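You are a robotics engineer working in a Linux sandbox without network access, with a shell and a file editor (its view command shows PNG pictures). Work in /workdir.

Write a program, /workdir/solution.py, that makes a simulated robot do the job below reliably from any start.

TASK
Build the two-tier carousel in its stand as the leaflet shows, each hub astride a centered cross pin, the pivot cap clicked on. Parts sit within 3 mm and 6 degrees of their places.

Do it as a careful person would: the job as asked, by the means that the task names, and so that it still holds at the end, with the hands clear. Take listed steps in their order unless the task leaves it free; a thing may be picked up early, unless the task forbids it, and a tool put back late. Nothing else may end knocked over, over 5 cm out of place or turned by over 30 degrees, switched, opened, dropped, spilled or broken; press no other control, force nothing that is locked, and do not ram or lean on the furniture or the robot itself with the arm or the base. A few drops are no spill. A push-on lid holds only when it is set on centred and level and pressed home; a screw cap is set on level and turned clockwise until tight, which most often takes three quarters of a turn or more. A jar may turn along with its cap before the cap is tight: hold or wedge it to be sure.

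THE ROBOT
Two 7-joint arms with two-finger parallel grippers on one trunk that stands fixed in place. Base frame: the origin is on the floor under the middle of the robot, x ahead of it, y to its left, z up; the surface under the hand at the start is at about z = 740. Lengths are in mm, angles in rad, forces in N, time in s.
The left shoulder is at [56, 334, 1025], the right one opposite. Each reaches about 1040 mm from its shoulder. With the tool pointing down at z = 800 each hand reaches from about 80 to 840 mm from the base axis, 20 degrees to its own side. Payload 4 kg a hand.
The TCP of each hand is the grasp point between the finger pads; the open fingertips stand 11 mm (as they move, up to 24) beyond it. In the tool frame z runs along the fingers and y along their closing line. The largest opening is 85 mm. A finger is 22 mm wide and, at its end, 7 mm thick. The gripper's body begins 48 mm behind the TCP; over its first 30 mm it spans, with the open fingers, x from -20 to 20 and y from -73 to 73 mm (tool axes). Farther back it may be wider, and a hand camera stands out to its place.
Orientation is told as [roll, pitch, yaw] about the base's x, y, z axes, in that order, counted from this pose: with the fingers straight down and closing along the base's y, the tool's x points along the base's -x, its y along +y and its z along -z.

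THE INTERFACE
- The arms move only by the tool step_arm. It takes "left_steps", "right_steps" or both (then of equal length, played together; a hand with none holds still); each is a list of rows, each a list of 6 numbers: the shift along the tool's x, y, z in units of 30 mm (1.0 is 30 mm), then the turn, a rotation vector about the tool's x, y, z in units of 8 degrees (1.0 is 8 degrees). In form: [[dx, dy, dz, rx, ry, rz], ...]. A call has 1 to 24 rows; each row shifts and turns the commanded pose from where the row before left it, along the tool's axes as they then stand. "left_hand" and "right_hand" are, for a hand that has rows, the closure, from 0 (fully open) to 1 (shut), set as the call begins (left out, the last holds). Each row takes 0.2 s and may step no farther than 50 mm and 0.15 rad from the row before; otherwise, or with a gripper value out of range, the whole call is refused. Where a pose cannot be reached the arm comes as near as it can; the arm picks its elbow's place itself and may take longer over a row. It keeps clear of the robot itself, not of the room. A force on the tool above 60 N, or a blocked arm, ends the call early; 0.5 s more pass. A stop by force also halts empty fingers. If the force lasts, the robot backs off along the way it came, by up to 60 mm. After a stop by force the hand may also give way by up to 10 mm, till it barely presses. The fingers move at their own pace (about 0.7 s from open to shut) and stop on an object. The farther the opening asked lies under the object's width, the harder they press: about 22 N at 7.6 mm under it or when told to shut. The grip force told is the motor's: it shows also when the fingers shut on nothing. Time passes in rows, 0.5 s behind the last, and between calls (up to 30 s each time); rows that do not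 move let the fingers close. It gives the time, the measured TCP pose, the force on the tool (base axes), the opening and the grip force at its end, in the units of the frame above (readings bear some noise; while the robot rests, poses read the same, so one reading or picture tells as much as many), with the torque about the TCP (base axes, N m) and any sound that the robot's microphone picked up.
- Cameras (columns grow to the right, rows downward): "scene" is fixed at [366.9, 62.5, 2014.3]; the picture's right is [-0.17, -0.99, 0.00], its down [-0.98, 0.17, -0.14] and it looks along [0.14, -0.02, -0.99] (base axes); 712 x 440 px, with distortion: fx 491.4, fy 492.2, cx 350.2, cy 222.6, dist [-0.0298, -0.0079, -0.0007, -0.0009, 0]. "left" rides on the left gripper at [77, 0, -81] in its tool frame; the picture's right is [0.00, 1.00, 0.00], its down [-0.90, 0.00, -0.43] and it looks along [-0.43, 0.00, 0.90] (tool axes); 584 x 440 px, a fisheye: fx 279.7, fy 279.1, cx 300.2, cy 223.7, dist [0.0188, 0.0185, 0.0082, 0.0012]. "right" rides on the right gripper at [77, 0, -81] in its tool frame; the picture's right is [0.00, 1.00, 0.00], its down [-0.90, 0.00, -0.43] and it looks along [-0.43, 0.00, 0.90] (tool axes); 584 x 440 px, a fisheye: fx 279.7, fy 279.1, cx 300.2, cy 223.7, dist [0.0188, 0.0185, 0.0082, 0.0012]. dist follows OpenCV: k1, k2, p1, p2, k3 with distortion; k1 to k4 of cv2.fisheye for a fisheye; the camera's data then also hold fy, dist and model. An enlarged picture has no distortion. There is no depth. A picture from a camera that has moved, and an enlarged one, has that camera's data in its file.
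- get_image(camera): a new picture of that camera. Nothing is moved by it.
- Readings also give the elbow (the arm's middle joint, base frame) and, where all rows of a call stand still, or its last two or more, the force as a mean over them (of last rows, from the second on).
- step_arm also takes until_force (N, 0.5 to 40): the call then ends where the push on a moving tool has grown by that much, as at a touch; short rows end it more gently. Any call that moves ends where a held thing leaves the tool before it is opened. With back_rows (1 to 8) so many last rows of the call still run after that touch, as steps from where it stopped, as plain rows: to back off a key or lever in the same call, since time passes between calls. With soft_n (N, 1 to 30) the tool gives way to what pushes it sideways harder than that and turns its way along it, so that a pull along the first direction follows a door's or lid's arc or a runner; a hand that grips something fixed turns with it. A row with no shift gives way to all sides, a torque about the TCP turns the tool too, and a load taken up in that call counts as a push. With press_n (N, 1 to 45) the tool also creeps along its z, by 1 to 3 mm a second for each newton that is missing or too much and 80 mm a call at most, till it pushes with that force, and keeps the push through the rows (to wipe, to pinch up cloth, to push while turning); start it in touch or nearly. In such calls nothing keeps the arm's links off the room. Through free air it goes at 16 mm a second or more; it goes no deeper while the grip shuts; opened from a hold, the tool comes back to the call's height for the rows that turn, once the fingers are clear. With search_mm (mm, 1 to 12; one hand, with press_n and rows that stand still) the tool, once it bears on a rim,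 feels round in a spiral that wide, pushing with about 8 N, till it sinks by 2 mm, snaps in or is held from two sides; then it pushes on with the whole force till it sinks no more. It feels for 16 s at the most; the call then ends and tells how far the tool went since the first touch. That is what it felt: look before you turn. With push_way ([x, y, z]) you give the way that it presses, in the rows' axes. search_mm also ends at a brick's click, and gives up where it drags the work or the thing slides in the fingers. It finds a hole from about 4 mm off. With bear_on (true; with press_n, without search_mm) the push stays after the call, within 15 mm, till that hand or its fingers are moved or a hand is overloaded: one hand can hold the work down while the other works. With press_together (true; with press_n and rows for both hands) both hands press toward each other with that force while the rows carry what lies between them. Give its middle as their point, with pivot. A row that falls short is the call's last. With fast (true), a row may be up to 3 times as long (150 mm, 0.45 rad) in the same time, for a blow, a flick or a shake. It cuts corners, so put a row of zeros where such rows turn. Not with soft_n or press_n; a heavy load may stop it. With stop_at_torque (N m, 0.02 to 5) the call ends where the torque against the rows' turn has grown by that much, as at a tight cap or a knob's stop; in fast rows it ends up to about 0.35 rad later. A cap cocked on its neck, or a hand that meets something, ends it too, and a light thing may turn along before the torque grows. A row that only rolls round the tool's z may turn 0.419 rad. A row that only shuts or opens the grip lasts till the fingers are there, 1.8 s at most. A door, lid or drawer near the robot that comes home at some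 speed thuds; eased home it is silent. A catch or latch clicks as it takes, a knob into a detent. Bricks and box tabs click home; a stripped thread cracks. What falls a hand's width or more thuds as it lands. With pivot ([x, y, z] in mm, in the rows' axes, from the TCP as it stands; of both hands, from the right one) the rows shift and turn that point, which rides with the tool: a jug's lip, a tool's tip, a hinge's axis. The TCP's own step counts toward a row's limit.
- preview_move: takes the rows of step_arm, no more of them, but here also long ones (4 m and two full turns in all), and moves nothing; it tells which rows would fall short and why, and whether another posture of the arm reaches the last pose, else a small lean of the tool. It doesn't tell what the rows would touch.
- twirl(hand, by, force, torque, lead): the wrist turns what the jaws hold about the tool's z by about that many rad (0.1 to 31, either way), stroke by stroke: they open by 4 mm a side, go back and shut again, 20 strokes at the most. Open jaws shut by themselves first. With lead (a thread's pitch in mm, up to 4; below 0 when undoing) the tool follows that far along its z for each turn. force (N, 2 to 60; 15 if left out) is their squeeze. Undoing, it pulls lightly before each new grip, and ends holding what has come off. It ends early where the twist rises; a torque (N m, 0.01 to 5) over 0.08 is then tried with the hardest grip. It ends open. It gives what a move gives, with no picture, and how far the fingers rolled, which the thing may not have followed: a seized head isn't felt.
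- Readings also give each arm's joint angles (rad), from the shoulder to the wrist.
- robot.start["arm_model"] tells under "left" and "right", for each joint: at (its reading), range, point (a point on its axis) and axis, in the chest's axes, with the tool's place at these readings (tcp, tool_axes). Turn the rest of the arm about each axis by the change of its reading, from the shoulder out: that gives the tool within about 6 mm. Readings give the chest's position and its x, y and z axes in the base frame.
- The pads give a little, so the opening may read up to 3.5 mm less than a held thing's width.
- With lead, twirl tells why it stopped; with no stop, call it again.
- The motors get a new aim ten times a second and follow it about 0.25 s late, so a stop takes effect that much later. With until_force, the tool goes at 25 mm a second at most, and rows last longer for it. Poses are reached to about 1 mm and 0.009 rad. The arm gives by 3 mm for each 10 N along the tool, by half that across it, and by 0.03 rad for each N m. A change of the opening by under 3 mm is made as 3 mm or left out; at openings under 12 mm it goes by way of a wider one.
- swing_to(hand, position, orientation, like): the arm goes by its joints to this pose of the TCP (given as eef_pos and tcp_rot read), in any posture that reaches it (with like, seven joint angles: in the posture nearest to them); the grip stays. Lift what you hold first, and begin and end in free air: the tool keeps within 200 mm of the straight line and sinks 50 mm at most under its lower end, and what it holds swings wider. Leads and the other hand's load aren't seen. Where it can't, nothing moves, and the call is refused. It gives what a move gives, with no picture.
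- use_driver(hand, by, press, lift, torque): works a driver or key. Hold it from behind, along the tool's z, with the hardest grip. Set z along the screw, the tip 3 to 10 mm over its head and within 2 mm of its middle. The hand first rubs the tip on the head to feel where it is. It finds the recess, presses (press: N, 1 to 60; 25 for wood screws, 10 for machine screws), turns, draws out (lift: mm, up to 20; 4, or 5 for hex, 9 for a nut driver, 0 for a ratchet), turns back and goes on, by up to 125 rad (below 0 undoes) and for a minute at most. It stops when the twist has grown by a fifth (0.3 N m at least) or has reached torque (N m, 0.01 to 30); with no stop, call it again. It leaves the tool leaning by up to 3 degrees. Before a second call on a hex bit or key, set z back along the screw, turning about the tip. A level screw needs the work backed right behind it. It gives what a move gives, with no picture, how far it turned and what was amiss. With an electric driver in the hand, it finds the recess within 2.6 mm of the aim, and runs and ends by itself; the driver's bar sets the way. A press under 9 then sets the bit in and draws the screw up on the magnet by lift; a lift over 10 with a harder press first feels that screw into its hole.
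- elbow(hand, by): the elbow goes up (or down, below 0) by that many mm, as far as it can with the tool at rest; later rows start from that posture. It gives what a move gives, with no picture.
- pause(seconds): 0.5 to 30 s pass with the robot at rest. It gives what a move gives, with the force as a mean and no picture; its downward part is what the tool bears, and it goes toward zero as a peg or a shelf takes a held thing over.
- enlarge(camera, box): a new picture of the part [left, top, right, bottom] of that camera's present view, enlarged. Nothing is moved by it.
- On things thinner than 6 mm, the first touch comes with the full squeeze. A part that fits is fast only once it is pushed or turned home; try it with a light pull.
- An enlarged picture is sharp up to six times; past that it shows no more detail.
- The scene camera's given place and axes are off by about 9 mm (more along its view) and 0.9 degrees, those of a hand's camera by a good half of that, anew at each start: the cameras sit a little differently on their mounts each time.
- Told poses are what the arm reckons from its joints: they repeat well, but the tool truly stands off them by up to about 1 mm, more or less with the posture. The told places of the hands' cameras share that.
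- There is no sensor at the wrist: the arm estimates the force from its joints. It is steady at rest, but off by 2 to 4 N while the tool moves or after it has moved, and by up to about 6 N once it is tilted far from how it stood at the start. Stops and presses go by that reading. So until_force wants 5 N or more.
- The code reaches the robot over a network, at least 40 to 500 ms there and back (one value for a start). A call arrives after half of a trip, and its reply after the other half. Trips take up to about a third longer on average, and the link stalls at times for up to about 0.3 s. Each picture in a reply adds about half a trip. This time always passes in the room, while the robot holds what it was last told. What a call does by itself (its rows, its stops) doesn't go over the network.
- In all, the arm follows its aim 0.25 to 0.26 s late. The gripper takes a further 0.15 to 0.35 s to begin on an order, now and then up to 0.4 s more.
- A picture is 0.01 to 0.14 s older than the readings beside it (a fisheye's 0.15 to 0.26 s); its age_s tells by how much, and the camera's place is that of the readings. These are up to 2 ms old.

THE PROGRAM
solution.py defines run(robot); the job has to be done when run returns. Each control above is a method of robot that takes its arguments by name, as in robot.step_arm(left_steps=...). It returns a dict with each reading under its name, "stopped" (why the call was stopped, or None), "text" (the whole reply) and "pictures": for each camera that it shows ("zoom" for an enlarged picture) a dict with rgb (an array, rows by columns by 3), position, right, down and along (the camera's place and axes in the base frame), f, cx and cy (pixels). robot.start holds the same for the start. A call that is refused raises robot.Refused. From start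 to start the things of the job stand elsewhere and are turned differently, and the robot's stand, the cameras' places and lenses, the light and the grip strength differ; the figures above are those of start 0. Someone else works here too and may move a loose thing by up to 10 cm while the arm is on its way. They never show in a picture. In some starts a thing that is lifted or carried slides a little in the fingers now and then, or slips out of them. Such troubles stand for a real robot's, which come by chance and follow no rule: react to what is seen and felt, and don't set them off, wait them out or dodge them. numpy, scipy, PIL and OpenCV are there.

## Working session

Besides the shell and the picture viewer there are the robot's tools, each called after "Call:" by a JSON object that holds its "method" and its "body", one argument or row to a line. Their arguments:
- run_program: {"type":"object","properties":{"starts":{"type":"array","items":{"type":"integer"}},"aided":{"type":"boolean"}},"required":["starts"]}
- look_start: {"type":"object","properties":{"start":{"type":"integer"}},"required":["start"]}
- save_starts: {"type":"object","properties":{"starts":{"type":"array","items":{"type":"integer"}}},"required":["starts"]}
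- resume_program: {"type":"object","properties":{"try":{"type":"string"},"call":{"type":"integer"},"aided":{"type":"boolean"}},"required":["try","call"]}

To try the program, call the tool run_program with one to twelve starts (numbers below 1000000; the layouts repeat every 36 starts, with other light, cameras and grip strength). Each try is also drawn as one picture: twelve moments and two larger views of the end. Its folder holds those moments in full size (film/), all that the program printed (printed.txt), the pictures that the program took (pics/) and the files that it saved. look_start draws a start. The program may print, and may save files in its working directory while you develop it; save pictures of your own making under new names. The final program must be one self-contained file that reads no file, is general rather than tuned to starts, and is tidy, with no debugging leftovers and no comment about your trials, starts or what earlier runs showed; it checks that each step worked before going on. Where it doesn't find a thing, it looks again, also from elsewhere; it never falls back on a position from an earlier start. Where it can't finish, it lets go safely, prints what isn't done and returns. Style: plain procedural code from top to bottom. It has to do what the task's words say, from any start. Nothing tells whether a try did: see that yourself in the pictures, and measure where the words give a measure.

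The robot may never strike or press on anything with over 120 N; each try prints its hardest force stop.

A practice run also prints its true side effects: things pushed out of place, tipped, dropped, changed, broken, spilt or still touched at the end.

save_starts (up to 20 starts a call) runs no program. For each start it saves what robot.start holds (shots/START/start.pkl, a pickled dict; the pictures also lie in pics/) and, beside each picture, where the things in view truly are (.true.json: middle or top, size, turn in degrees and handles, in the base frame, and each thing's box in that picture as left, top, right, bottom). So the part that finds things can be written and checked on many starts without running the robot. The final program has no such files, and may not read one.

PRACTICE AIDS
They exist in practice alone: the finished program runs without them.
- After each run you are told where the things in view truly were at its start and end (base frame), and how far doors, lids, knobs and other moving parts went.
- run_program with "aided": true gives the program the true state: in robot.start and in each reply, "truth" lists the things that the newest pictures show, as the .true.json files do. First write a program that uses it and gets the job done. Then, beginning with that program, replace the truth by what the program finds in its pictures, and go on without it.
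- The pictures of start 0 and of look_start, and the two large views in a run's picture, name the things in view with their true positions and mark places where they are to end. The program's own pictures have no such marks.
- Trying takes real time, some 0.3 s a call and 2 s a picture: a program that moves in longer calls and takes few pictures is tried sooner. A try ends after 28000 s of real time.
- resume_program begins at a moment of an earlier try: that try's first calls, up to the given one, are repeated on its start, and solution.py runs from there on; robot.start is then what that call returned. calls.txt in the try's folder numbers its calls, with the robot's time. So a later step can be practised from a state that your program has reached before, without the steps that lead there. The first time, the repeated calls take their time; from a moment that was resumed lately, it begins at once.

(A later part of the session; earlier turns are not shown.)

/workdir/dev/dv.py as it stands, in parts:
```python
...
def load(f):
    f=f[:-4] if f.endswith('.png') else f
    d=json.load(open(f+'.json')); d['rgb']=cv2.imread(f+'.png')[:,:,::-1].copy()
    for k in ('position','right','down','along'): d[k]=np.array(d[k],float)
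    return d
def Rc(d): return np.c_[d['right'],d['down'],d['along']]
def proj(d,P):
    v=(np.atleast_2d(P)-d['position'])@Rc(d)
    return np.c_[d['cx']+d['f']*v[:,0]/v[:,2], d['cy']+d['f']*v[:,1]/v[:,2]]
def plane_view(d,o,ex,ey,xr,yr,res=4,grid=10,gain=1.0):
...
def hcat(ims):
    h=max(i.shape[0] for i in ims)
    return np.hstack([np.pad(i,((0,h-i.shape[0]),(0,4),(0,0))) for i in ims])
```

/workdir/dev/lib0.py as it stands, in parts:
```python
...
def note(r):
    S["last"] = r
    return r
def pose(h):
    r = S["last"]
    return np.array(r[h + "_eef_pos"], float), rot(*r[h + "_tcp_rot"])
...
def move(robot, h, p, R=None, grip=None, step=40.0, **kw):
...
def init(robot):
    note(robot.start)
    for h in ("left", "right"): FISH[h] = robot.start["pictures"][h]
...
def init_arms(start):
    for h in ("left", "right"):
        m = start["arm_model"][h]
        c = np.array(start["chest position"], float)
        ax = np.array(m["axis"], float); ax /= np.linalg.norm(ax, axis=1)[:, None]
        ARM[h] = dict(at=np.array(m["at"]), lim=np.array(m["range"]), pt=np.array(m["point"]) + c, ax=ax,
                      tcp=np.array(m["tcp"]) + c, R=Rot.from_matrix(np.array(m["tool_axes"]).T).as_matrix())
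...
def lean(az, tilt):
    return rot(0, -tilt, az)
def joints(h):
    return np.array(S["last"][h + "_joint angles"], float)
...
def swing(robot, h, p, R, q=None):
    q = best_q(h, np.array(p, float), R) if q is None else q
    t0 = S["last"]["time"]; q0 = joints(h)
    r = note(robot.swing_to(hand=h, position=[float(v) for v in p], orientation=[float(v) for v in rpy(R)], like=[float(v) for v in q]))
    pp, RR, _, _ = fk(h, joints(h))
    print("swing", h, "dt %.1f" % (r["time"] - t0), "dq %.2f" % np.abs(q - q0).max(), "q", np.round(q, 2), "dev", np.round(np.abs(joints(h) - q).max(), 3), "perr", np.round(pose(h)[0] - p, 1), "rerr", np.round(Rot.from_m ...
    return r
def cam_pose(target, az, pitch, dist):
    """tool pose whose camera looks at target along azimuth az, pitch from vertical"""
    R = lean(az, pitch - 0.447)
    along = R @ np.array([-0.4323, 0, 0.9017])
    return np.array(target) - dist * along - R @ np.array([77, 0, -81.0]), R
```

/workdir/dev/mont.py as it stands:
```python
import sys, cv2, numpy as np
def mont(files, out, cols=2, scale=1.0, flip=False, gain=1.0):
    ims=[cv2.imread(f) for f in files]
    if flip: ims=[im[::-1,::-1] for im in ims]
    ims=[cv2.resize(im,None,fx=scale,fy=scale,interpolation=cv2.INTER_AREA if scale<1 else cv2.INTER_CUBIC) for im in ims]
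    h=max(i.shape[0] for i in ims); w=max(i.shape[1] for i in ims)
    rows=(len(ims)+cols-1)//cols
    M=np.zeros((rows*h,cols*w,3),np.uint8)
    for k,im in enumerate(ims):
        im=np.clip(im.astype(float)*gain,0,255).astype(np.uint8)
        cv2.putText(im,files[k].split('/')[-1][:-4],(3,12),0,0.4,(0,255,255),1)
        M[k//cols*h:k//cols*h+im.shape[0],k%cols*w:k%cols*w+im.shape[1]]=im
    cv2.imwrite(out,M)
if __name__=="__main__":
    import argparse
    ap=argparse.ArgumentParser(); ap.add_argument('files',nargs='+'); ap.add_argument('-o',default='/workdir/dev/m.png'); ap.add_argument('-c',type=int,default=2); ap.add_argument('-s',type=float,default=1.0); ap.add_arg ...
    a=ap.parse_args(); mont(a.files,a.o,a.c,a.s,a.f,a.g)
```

View /workdir/dev/m.png

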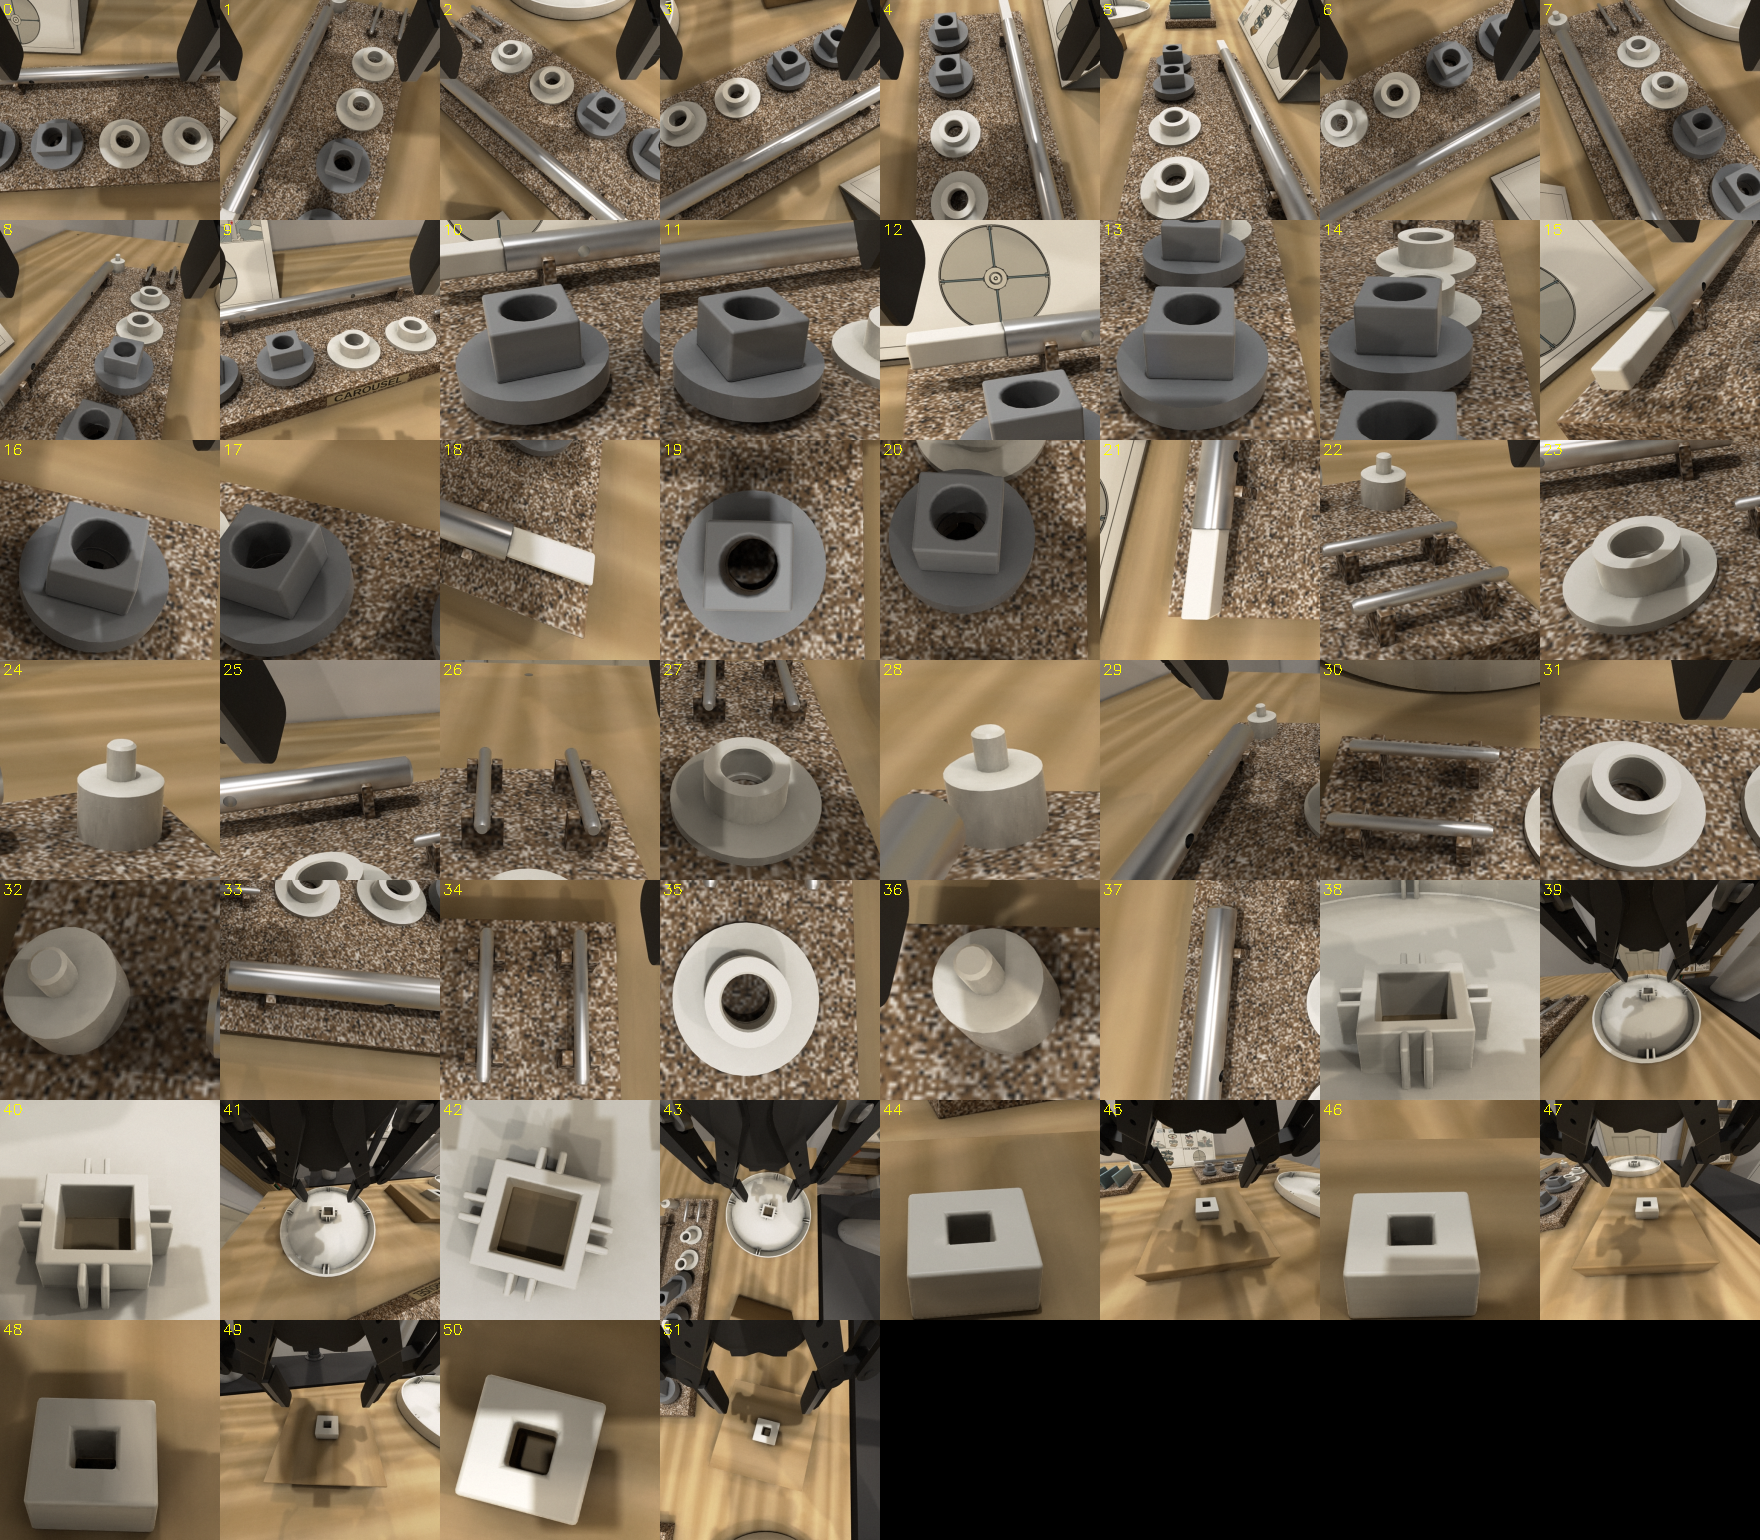

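```bash
cd /workdir
cat > dev/cal.py <<'EOF'
import sys,pickle; sys.path.insert(0,'/workdir/dev')
from dv import *
from scipy.optimize import least_squares
def corrected(d,x):
    e=dict(d); R=Rc(d); e['position']=np.array(d['position'])+R@x[:3]; R2=R@Rot.from_rotvec(x[3:6]).as_matrix()
    e['right'],e['down'],e['along']=R2.T; return e
def back(d,uv,z):
    r=np.c_[(uv[:,0]-d['cx'])/d['f'],(uv[:,1]-d['cy'])/d['f'],np.ones(len(uv))]@Rc(d).T
    return d['position']+r*((z-d['position'][2])/r[:,2])[:,None]
def calib(V,T,verbose=True):
    sift=cv2.SIFT_create(3000,contrastThreshold=0.02); F=[]
    for d in V:
        im=plane_view(d,T,[1,0,0],[0,1,0],(-110,110),(-130,130),2.5,0)
        k,des=sift.detectAndCompute(cv2.cvtColor(im,cv2.COLOR_BGR2GRAY),None)
        P=np.array([p.pt for p in k])/2.5+[-110,-130]; P=np.c_[P+T[:2],np.full(len(P),T[2])]
        F.append((proj(d,P),des,P))
    M=[]
    for i in range(len(V)):
        for j in range(i):
            m=[a for a,b in cv2.BFMatcher().knnMatch(F[i][1],F[j][1],k=2) if a.distance<0.7*b.distance]
            a=np.array([k.queryIdx for k in m],int); b=np.array([k.trainIdx for k in m],int)
            dd=F[i][2][a]-F[j][2][b]; ok=np.linalg.norm(dd,axis=1)<30
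            if ok.sum()<15: continue
            ok&=np.linalg.norm(dd-np.median(dd[ok],0),axis=1)<4
            M.append((i,j,F[i][0][a[ok]],F[j][0][b[ok]]))
    def res(x):
        C=[corrected(d,x) for d in V]
        return np.concatenate([(back(C[i],a,T[2]+x[6])-back(C[j],b,T[2]+x[6]))[:,:2].ravel() for i,j,a,b in M])
    s=least_squares(res,np.zeros(7),loss='soft_l1',f_scale=0.3,x_scale=[1,1,1,.005,.005,.005,1])
    if verbose: print('n',len(s.fun)//2,'pairs',len(M),'x',np.round(s.x[:3],2),np.round(np.degrees(s.x[3:6]),3),round(s.x[6],2),'med',np.median(np.abs(s.fun)).round(3))
    return s.x
if __name__=='__main__':
    D=pickle.load(open('/workdir/runs/007_start19/views.pkl','rb'))
    T=np.array([630,-190,760.])
    x=calib(D[:10],T)
    for sub in ([0,1,2,3,4],[5,6,7,8,9],[0,1,2,7,8],[0,1,8,9],[2,3,5,6]): calib([D[i] for i in sub],T)
    pickle.dump([corrected(d,x) for d in D],open('/workdir/dev/views19.pkl','wb'))
    for d in D[:3]:
        p,R=d['eef']; print(np.round(R.T@(d['position']-p),2),np.round(R.T@Rc(d),4).T.tolist())
EOF
python3 dev/cal.py
```

```text
n 50114 pairs 45 x [-6.67  6.32  4.48] [-0.002  0.313 -0.475] -0.15 med 0.273
n 12759 pairs 10 x [ -8.48 -78.76  55.39] [ 0.023  0.067 -0.068] -203.29 med 0.194
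n 10004 pairs 10 x [-6.71  7.03  5.49] [ 0.098  0.314 -0.428] 0.19 med 0.133
n 11802 pairs 10 x [-7.4   6.11  5.12] [-0.005  0.519 -0.846] -1.01 med 0.18
n 7594 pairs 6 x [-2.71  6.45  1.18] [-0.02  -0.452  0.099] -0.13 med 0.193
n 6648 pairs 6 x [-5.65  6.59 15.56] [0.177 0.085 0.056] -0.24 med 0.197
[ 76.68   0.12 -81.22] [[-0.0011, 1.0, 0.0013], [-0.9016, -0.0005, -0.4326], [-0.4326, -0.0016, 0.9016]]
[ 76.8    0.75 -80.85] [[-0.0015, 1.0001, 0.0008], [-0.9027, -0.0011, -0.4301], [-0.4302, -0.0013, 0.9028]]
[ 77.95   0.59 -80.95] [[-0.0008, 1.0001, 0.0009], [-0.9029, -0.0003, -0.43], [-0.4299, -0.0011, 0.9029]]
```

```bash
cd /workdir && cat dev/lib0.py > solution.py && cat >> solution.py <<'EOF'
import pickle
def run(robot):
    init(robot); init_arms(robot.start)
    D = []
    def snap(h, tag, box=(170, 70, 430, 330), **kw):
        a = pose(h)
        note(robot.pause(seconds=0.5))
        r = robot.enlarge(camera=h, box=list(box))
        D.append(dict(r["pictures"]["zoom"], tag=tag, hand=h, eef=pose(h), eef0=a, q=joints(h), **kw))
    for h, T in (("right", np.array([625, -190, 760.])), ("left", np.array([610, 360, 760.]))):
        R = lean(-1.3 if h == "right" else 1.3, 0)
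        swing(robot, h, T + [0, 0, 130], R)
        for dp, w, t in (([0,0,90],0,0), ([0,0,90],0.9,0), ([0,0,90],-0.9,0), ([0,0,200],-0.9,0), ([0,0,200],0.9,0), ([40,50,130],0,0), ([-40,-50,130],0,0), ([0,0,110],0,0.5), ([0,0,110],0,-0.4)):
            move(robot, h, T + dp, R @ Rot.from_euler("zy", [w, t]).as_matrix())
            snap(h, "cal")
        if h == "right":
            move(robot, h, T + [0, 0, 70], R)
            snap(h, "small", (250, 150, 350, 250), cmd=np.zeros(3))
            c = np.zeros(3)
            for d in [[0,0,0]] + [[0.3,0,0]]*6 + [[0,0.3,0]]*6 + [[-0.3,-0.3,0]]*4:
                note(robot.step_arm(right_steps=[[d[0]/30, d[1]/30, d[2]/30, 0, 0, 0]]))
                c = c + R @ d
                snap(h, "small", (250, 150, 350, 250), cmd=c)
            move(robot, h, T + [-100, -100, 250], R)
    for az, pi in ((0.2, 0.8), (1.5, 0.9), (2.9, 0.5), (1.5, 0.2)):
        p, R = cam_pose([615, 300, 780], az, pi, 230)
        swing(robot, "left", p, R); snap("left", "part", (220,140,380,300))
    for az, pi in ((0.2, 0.5), (1.5, 0.9), (2.9, 0.9), (1.5, 0.1)):
        p, R = cam_pose([345+128*math.cos(math.radians(4)), 350+128*math.sin(math.radians(4)), 755], az, pi, 190)
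        swing(robot, "left", p, R); snap("left", "rim", (260,185,340,265))
    pickle.dump(D, open("views.pkl", "wb"))
EOF
```

```text
(no output)
```

Call:
{"method": "run_program", "body": {
  "starts": [19]
}}

```text
start 19: the program ran to its end; ended at 171 s after 135 calls; force stops 0; side effects: none; picture: runs/008_start19/film.png
truly, at the start (base frame, mm): carousel stand middle [366.0, 7.0, 768.0], turned -10.0 degrees; carousel pole middle [676.0, -178.0, 781.0], turned 3.0 degrees; cross pin middle [576.0, -361.0, 775.0], turned -87.0 degrees; tray hub middle [585.0, -66.0, 778.0], turned -87.0 degrees; carousel tray middle [345.0, 350.0, 753.0], turned -176.0 degrees; tray partition middle [615.0, 486.0, 771.0], turned 0.0 degrees; tray partition middle [615.0, 450.0, 771.0], turned 0.0 degrees; tray partition middle [615.0, 414.0, 771.0], turned 0.0 degrees; tray partition middle [615.0, 378.0, 771.0], turned 0.0 degrees; retaining collar middle [593.0, -212.0, 769.0], turned -87.0 degrees; cross pin middle [616.0, -359.0, 775.0], turned -87.0 degrees; tray hub middle [589.0, -138.0, 778.0], turned -87.0 degrees; carousel tray middle [361.0, -378.0, 753.0], turned 170.0 degrees; tray partition middle [615.0, 342.0, 771.0], turned 0.0 degrees; tray partition middle [615.0, 306.0, 771.0], turned 0.0 degrees; tray partition middle [615.0, 270.0, 771.0], turned 0.0 degrees
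truly, at the end (base frame, mm): carousel stand middle [366.0, 7.0, 768.0], turned -10.0 degrees; carousel pole middle [676.0, -178.0, 781.0], turned 3.0 degrees; cross pin middle [576.0, -361.0, 775.0], turned -87.0 degrees; tray hub middle [585.0, -66.0, 778.0], turned -87.0 degrees; carousel tray middle [345.0, 350.0, 753.0], turned -176.0 degrees; tray partition middle [615.0, 486.0, 771.0], turned 0.0 degrees; tray partition middle [615.0, 450.0, 771.0], turned 0.0 degrees; tray partition middle [615.0, 414.0, 771.0], turned 0.0 degrees; tray partition middle [615.0, 378.0, 771.0], turned 0.0 degrees; retaining collar middle [593.0, -212.0, 769.0], turned -87.0 degrees; cross pin middle [616.0, -359.0, 775.0], turned -87.0 degrees; tray hub middle [589.0, -138.0, 778.0], turned -87.0 degrees; carousel tray middle [361.0, -378.0, 753.0], turned 170.0 degrees; tray partition middle [615.0, 342.0, 771.0], turned 0.0 degrees; tray partition middle [615.0, 306.0, 771.0], turned 0.0 degrees; tray partition middle [615.0, 270.0, 771.0], turned 0.0 degrees
swing right dt 2.8 dq 0.59 q [ 0.39  0.78  0.3   1.22 -0.23  1.17  1.76] dev 0.046 perr [-0.1 -0.1  0. ] rerr [-0.001  0.002  0.003] fkerr [ 0.2 -0.   0.4] None
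swing left dt 14.1 dq 2.50 q [ 2.67 -0.8   2.43  1.37 -2.61 -1.17 -1.6 ] dev 0.1 perr [ 0.1 -0.3 -0.2] rerr [ 0.002 -0.006 -0.001] fkerr [-0.4 -0.   0. ] None
swing left dt 2.9 dq 0.65 q [ 2.44 -0.92  1.72  1.98 -1.77 -1.15 -1.46] dev 0.023 perr [-0.1  0.4  0.2] rerr [-0.002  0.002 -0.002] fkerr [ 0.2  0.6 -0. ] None
swing left dt 6.7 dq 1.79 q [ 0.65  0.87  0.48  1.23 -3.05 -1.22 -1.84] dev 0.051 perr [ 0.2  0.2 -0.5] rerr [ 0.004 -0.002  0.   ] fkerr [-0.4 -0.2 -0.3] None
swing left dt 12.1 dq 2.67 q [ 0.46  0.93  0.94  1.12 -0.68  1.44  0.6 ] dev 0.08 perr [-0.6 -0.  -0.1] rerr [-0.    -0.002  0.001] fkerr [ 0.4 -0.2  0.5] None
swing left dt 4.3 dq 1.15 q [-0.24  0.74 -0.26  1.27 -0.07  1.17  1.71] dev 0.011 perr [ 0.1 -0.   0.6] rerr [-0.001  0.     0.001] fkerr [ 0.4 -0.2 -0.1] None
swing left dt 3.1 dq 0.70 q [-0.59  0.61 -0.76  1.98  0.63  0.75  2.4 ] dev 0.001 perr [ 0.1 -0.6 -0. ] rerr [-0.     0.001 -0.003] fkerr [-0.4  0.3 -0.3] None
swing left dt 4.5 dq 1.28 q [0.69 0.65 0.49 1.91 0.23 0.74 1.19] dev 0.002 perr [ 0.3 -0.2 -0.2] rerr [ 0.003 -0.    -0.001] fkerr [ 0.5 -0.5  0. ] None
swing left dt 3.2 dq 0.70 q [ 0.3   0.94  0.55  1.29 -0.27  1.44  0.49] dev 0.014 perr [ 0.4 -0.2 -0.2] rerr [-0.004 -0.002  0.001] fkerr [-0.1  0.5 -0.3] None
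swing left dt 4.7 dq 1.28 q [-0.83  0.76 -0.74  1.78  0.19  0.87  1.73] dev 0.016 perr [0.1 0.2 0.4] rerr [ 0.     0.004 -0.   ] fkerr [-0.3  0.7  0.2] None
```

```bash
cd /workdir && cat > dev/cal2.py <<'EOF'
import sys,pickle; sys.path.insert(0,'/workdir/dev')
from cal import *
def matches(V,T):
    sift=cv2.SIFT_create(1500,contrastThreshold=0.02); F=[]
    for d in V:
        im=plane_view(d,T,[1,0,0],[0,1,0],(-100,100),(-100,100),2.5,0)
        k,des=sift.detectAndCompute(cv2.cvtColor(im,cv2.COLOR_BGR2GRAY),None)
        P=np.array([p.pt for p in k])/2.5+[-100,-100]; P=np.c_[P+T[:2],np.full(len(P),T[2])]
        F.append((proj(d,P),des,P))
    M=[]
    for i in range(len(V)):
        for j in range(i):
            m=[a for a,b in cv2.BFMatcher().knnMatch(F[i][1],F[j][1],k=2) if a.distance<0.7*b.distance]
            a=np.array([k.queryIdx for k in m],int); b=np.array([k.trainIdx for k in m],int)
            if len(a)<15: continue
            dd=F[i][2][a]-F[j][2][b]
            ok=np.linalg.norm(dd-np.median(dd,0),axis=1)<4
            if ok.sum()<15: continue
            k=np.flatnonzero(ok)[::max(1,ok.sum()//80)]
            M.append((i,j,F[i][0][a[k]],F[j][0][b[k]]))
    return M
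def solve(V,M,T,sub,zs=1.0):
    M=[m for m in M if m[0] in sub and m[1] in sub]
    def res(x):
        C=[corrected(d,x) for d in V]
        r=np.concatenate([(back(C[i],a,T[2]+x[6])-back(C[j],b,T[2]+x[6]))[:,:2].ravel() for i,j,a,b in M])
        return np.r_[r,np.full(50,x[6]*0.3/zs)]
    s=least_squares(res,np.zeros(7),loss='soft_l1',f_scale=0.3,x_scale=[1,1,1,.005,.005,.005,1])
    print(sub,'n',len(s.fun)//2,'pairs',len(M),'x',np.round(s.x[:3],2),np.round(np.degrees(s.x[3:6]),3),round(s.x[6],2),'med',np.median(np.abs(s.fun)).round(3))
    return s.x
D=pickle.load(open('/workdir/runs/008_start19/views.pkl','rb'))
X={}
for h,T in (("right", np.array([625, -190, 760.])), ("left", np.array([610, 360, 760.]))):
    V=[d for d in D if d['tag']=='cal' and d['hand']==h]
    M=matches(V,T)
    X[h]=solve(V,M,T,list(range(9)),10)
    for sub in (range(9),range(7),[1,2,3,4,5,6],[1,2,3,4,7,8],[1,2,3,4]): solve(V,M,T,list(sub))
    print([np.round(d['eef'][0]-d['eef0'][0],1).tolist() for d in V])
    print(np.mean([d['eef'][1].T@(d['position']-d['eef'][0]) for d in V],0), np.mean([d['eef'][1].T@Rc(d) for d in V],0).T.round(4))
pickle.dump([corrected(d,X[d['hand']]) for d in D],open('/workdir/dev/views19b.pkl','wb'))
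D0=pickle.load(open('/workdir/runs/007_start19/views.pkl','rb'))
pickle.dump([corrected(d,X[d['hand']]) for d in D0],open('/workdir/dev/views19.pkl','wb'))
V=[corrected(d,X['right']) for d in D if d['tag']=='small']
T=back(V[0],np.array([[292.,292]]),760)[0]
ref=None
for d in V:
    im=cv2.cvtColor(plane_view(d,T,[1,0,0],[0,1,0],(-16,16),(-16,16),10,0),cv2.COLOR_BGR2GRAY).astype(np.float32)
    if ref is None: ref=im
    s,_=cv2.phaseCorrelate(ref,im,cv2.createHanningWindow(im.shape[::-1],cv2.CV_32F))
    print('cmd',np.round(d['cmd'],2),'told-cmd',np.round(d['eef'][0]-V[0]['eef'][0]-d['cmd'],2),'settle',np.round(d['eef'][0]-d['eef0'][0],1),'ortho shift',np.round(np.array(s)/10,2))
EOF
python3 dev/cal2.py
```

```text
[0, 1, 2, 3, 4, 5, 6, 7, 8] n 3196 pairs 36 x [-5.73  6.03  5.84] [-0.003  0.101 -0.282] -0.48 med 0.093
[0, 1, 2, 3, 4, 5, 6, 7, 8] n 3196 pairs 36 x [-5.73  6.04  5.84] [-0.002  0.1   -0.283] -0.47 med 0.095
[0, 1, 2, 3, 4, 5, 6] n 1853 pairs 21 x [-5.9   6.24  5.51] [ 0.008  0.149 -0.348] -0.11 med 0.084
[1, 2, 3, 4, 5, 6] n 1326 pairs 15 x [-6.05  6.25  5.43] [ 0.003  0.18  -0.34 ] -0.06 med 0.078
[1, 2, 3, 4, 7, 8] n 1342 pairs 15 x [-5.71  6.15  6.02] [ 0.023  0.08  -0.172] -0.3 med 0.089
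[1, 2, 3, 4] n 531 pairs 6 x [9.7  6.86 5.76] [ 0.071 -5.468 11.618] -0.01 med 0.039
[[-0.1, 0.4, 0.4], [0.3, -0.2, 0.8], [-0.1, 0.2, 0.4], [-0.1, 0.1, -0.3], [0.0, -0.2, 0.3], [0.1, 0.4, 1.1], [0.0, 0.0, -0.1], [0.1, 0.2, -0.5], [0.1, 0.2, -1.3]]
[ 77.02444494   0.4242242  -81.06743168] [[-2.000e-04  1.000e+00  2.000e-04]
 [-9.030e-01 -1.000e-04 -4.295e-01]
 [-4.295e-01 -2.000e-04  9.031e-01]]
[0, 1, 2, 3, 4, 5, 6, 7, 8] n 3443 pairs 36 x [  1.51   1.08 -10.4 ] [ 0.272  0.077 -0.204] 0.17 med 0.107
[0, 1, 2, 3, 4, 5, 6, 7, 8] n 3443 pairs 36 x [  1.51   1.08 -10.4 ] [ 0.272  0.077 -0.204] 0.17 med 0.107
[0, 1, 2, 3, 4, 5, 6] n 1941 pairs 21 x [  1.39   1.01 -10.22] [ 0.274  0.105 -0.23 ] -0.03 med 0.122
[1, 2, 3, 4, 5, 6] n 1398 pairs 15 x [  1.56   1.12 -10.15] [ 0.302  0.071 -0.243] -0.07 med 0.101
[1, 2, 3, 4, 7, 8] n 1519 pairs 15 x [  1.65   1.07 -10.56] [ 0.278  0.04  -0.187] 0.03 med 0.081
[1, 2, 3, 4] n 570 pairs 6 x [-24.9    4.39  -8.54] [  0.229   8.205 -17.319] -0.02 med 0.08
[[0.0, 0.2, 0.4], [-0.4, 0.1, -0.5], [-0.3, 0.0, -0.5], [-0.3, 0.0, -0.9], [0.0, -0.1, 0.1], [0.5, 0.6, 0.0], [-0.1, -0.2, -0.2], [-0.1, 0.0, 0.0], [0.1, 0.0, 0.1]]
[ 76.61870997  -0.1194115  -81.82173602] [[-7.000e-04  1.000e+00 -0.000e+00]
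 [-9.026e-01 -6.000e-04 -4.305e-01]
 [-4.305e-01 -3.000e-04  9.026e-01]]
cmd [0. 0. 0.] told-cmd [0. 0. 0.] settle [-0.1  0.  -0.2] ortho shift [0. 0.]
cmd [0. 0. 0.] told-cmd [0. 0. 0.] settle [0. 0. 0.] ortho shift [ 0.   -0.03]
cmd [-0.08  0.29  0.  ] told-cmd [ 0.08 -0.29  0.  ] settle [0. 0. 0.] ortho shift [ 0.01 -0.04]
cmd [-0.16  0.58  0.  ] told-cmd [ 0.16 -0.58  0.  ] settle [0. 0. 0.] ortho shift [ 0.   -0.04]
cmd [-0.24  0.87  0.  ] told-cmd [-0.16  0.63  0.1 ] settle [ 0.  -0.1  0. ] ortho shift [-0.2 -0.1]
cmd [-0.32  1.16  0.  ] told-cmd [-0.08  0.34  0.1 ] settle [0. 0. 0.] ortho shift [-0.3  -0.11]
cmd [-0.4   1.45  0.  ] told-cmd [0.   0.05 0.1 ] settle [0. 0. 0.] ortho shift [-0.23 -0.09]
cmd [-0.48  1.73  0.  ] told-cmd [ 0.08 -0.23  0.1 ] settle [0. 0. 0.] ortho shift [-0.2 -0.1]
cmd [-0.19  1.81  0.  ] told-cmd [-0.21 -0.31  0.1 ] settle [0. 0. 0.] ortho shift [-0.19 -0.11]
cmd [0.1  1.89 0.  ] told-cmd [0.1  0.51 0.1 ] settle [ 0.1 -0.1  0. ] ortho shift [-0.14 -0.23]
cmd [0.39 1.98 0.  ] told-cmd [-0.19  0.42  0.1 ] settle [0. 0. 0.] ortho shift [-0.1  -0.25]
cmd [0.67 2.06 0.  ] told-cmd [-0.47  0.34  0.1 ] settle [0. 0. 0.] ortho shift [-0.04 -0.23]
cmd [0.96 2.14 0.  ] told-cmd [-0.76  0.26  0.1 ] settle [0. 0. 0.] ortho shift [-0.05 -0.28]
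cmd [1.25 2.22 0.  ] told-cmd [0.25 0.48 0.1 ] settle [0.  0.  0.1] ortho shift [0.15 0.13]
cmd [1.04 1.85 0.  ] told-cmd [-0.24 -0.05  0.2 ] settle [0.  0.1 0. ] ortho shift [-0.04  0.28]
cmd [0.84 1.48 0.  ] told-cmd [-0.04  0.32  0.2 ] settle [0. 0. 0.] ortho shift [-0.01  0.25]
cmd [0.63 1.11 0.  ] told-cmd [-0.23  0.29 -0.3 ] settle [ 0.   0.4 -0.3] ortho shift [-0.03  0.24]
cmd [0.42 0.74 0.  ] told-cmd [-0.02  0.66 -0.2 ] settle [0. 0. 0.] ortho shift [-0.    0.29]
```

```bash
cd /workdir
python3 - <<'EOF'
import sys,pickle; sys.path.insert(0,'/workdir/dev')
from dv import *
D=pickle.load(open('/workdir/runs/008_start19/views.pkl','rb'))
for d in D[:22]:
    print(d['tag'],np.round(d['eef'][1].T@(d['position']-d['eef'][0]),2), np.round(d['position']-D[9]['position'],1) if d['tag']=='small' else '', np.round(d['cmd'],2) if d['tag']=='small' else '')
V=pickle.load(open('/workdir/dev/views19.pkl','rb'))
def uv(a): a=np.radians(a); return np.array([np.cos(a),np.sin(a),0]),np.array([-np.sin(a),np.cos(a),0])
ex,ey=uv(-10); a=plane_view(V[50],[366,7,796],ex,ey,(-25,25),(-25,25),9,5,1.2)
ex,ey=uv(170); b=plane_view(V[42],[361,-378,766],ex,ey,(-35,35),(-35,35),8,5,1.1)
ex,ey=uv(3); c=plane_view(V[19],[585,-66,796],ex,ey,(-25,25),(-25,25),9,5,1.5)
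cv2.imwrite('/workdir/dev/m.png',hcat([a,b,c]))
EOF
```

```text
cal [ 76.93   0.3  -81.35]  
cal [ 77.65   0.48 -81.04]  
cal [ 76.36   0.5  -81.02]  
cal [ 76.24   0.22 -81.02]  
cal [ 77.8    0.51 -80.9 ]  
cal [ 77.05   0.47 -80.75]  
cal [ 76.97   0.48 -81.05]  
cal [ 76.94   0.6  -81.13]  
cal [ 77.29   0.27 -81.32]  
small [ 77.28   0.58 -81.24] [0. 0. 0.] [0. 0. 0.]
small [ 77.28   0.58 -81.34] [0.  0.  0.1] [0. 0. 0.]
small [ 77.28   0.58 -81.34] [0.  0.  0.1] [-0.08  0.29  0.  ]
small [ 77.28   0.58 -81.34] [0.  0.  0.1] [-0.16  0.58  0.  ]
small [ 77.02   0.4  -80.94] [-0.5  1.2 -0.2] [-0.24  0.87  0.  ]
small [ 77.05   0.3  -80.94] [-0.6  1.2 -0.2] [-0.32  1.16  0.  ]
small [ 77.02   0.4  -80.94] [-0.5  1.2 -0.2] [-0.4   1.45  0.  ]
small [ 77.02   0.4  -80.94] [-0.5  1.2 -0.2] [-0.48  1.73  0.  ]
small [ 77.02   0.4  -80.94] [-0.5  1.2 -0.2] [-0.19  1.81  0.  ]
small [ 76.92   0.37 -81.24] [0.1 2.  0.1] [0.1  1.89 0.  ]
small [ 76.92   0.37 -81.24] [0.1 2.  0.1] [0.39 1.98 0.  ]
small [ 76.92   0.37 -81.24] [0.1 2.  0.1] [0.67 2.06 0.  ]
small [ 76.92   0.37 -81.24] [0.1 2.  0.1] [0.96 2.14 0.  ]
```

View /workdir/dev/m.png

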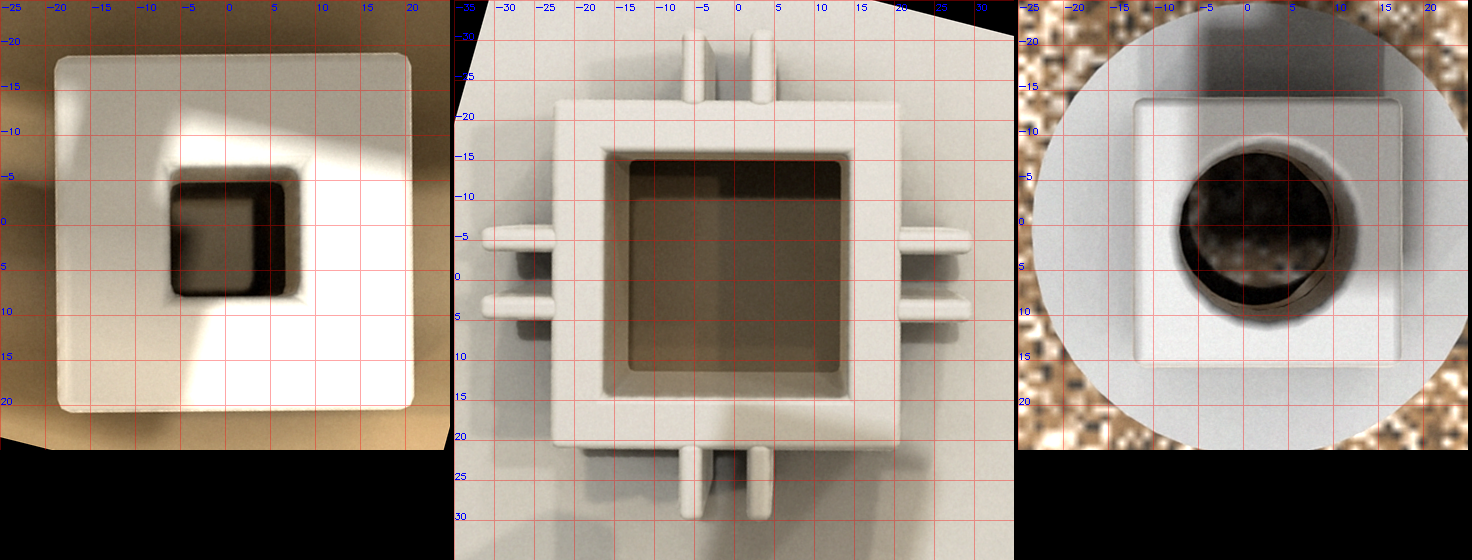

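```bash
cd /workdir && python3 - <<'EOF'
import sys,pickle; sys.path.insert(0,'/workdir/dev')
from dv import *
V=pickle.load(open('/workdir/dev/views19.pkl','rb'))
B=pickle.load(open('/workdir/dev/views19b.pkl','rb'))
def uv(a): a=np.radians(a); return np.array([np.cos(a),np.sin(a),0]),np.array([-np.sin(a),np.cos(a),0])
Z=np.array([0,0,-1.])
ex,ey=uv(3.0); o=np.array([676,-178,781.5])
a=plane_view(V[18],o+[0,0,6.7],ey,ex,(100,170),(-15,15),7,5,1.2)
a2=plane_view(V[12],o-9*ex,ey,Z,(75,170),(-15,15),7,5,1.2)
a3=plane_view(V[33],o,ey,ex,(-170,-55),(-15,15),5,5,1.2)
a4=plane_view(V[25],o-9*ex,ey,Z,(-170,-55),(-15,15),5,5,1.2)
a5=plane_view(V[34],[596,-360,775],ey,ex,(-40,40),(-30,30),6,5,1.4)
def face(d,c):
    n=np.array(c,float)-d['position']; n[2]=0; n/=np.linalg.norm(n); return np.array([-n[1],n[0],0])
cap=[688,-370,760]
a6=plane_view(V[24],cap,face(V[24],cap),Z,(-20,20),(-40,10),7,5,1.2)
a7=plane_view(V[35],[597,-285,778],ex,ey,(-32,32),(-32,32),5.5,5,1.0)
a8=plane_view(V[27],[597,-285,760],face(V[27],[597,-285,760]),Z,(-32,32),(-30,20),5.5,5,1.2)
W=lambda ims:np.vstack([np.pad(i,((0,4),(0,max(j.shape[1] for j in ims)-i.shape[1]),(0,0))) for i in ims])
cv2.imwrite('/workdir/dev/m.png',W([hcat([a,a2]),hcat([a3,a4]),hcat([a5,a6,a7,a8])]))
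p=[d for d in B if d['tag']=='part']; r=[d for d in B if d['tag']=='rim']
ex,ey=uv(0)
b1=plane_view(p[3],[615,270,796],ex,ey,(-65,65),(-45,45),5,5,1.5)
b2=plane_view(p[1],[615,231.5,771],ex,Z,(-65,65),(-35,20),5,5,1.5)
ex,ey=uv(4)
b3=plane_view(r[3],[345,350,766],ex,ey,(115,145),(-15,15),10,5,1.1)
b4=plane_view(r[1],np.array([345,350,740])-5.8*ey,ex,Z,(115,145),(-32,5),10,5,1.1)
b5=plane_view(V[13],[585,-66,760],face(V[13],[585,-66,760]),Z,(-32,32),(-45,15),6,5,1.8)
ex,ey=uv(170)
b6=plane_view(V[38],np.array([361,-378,740])+21.7*ey*np.sign((V[38]['position']-[361,-378,740])@ey),ex,Z,(-35,35),(-35,10),7,5,1.1)
cv2.imwrite('/workdir/dev/m2.png',W([hcat([b1,b2]),hcat([b3,b4,b5,b6])]))
EOF
```

```text
(no output)
```

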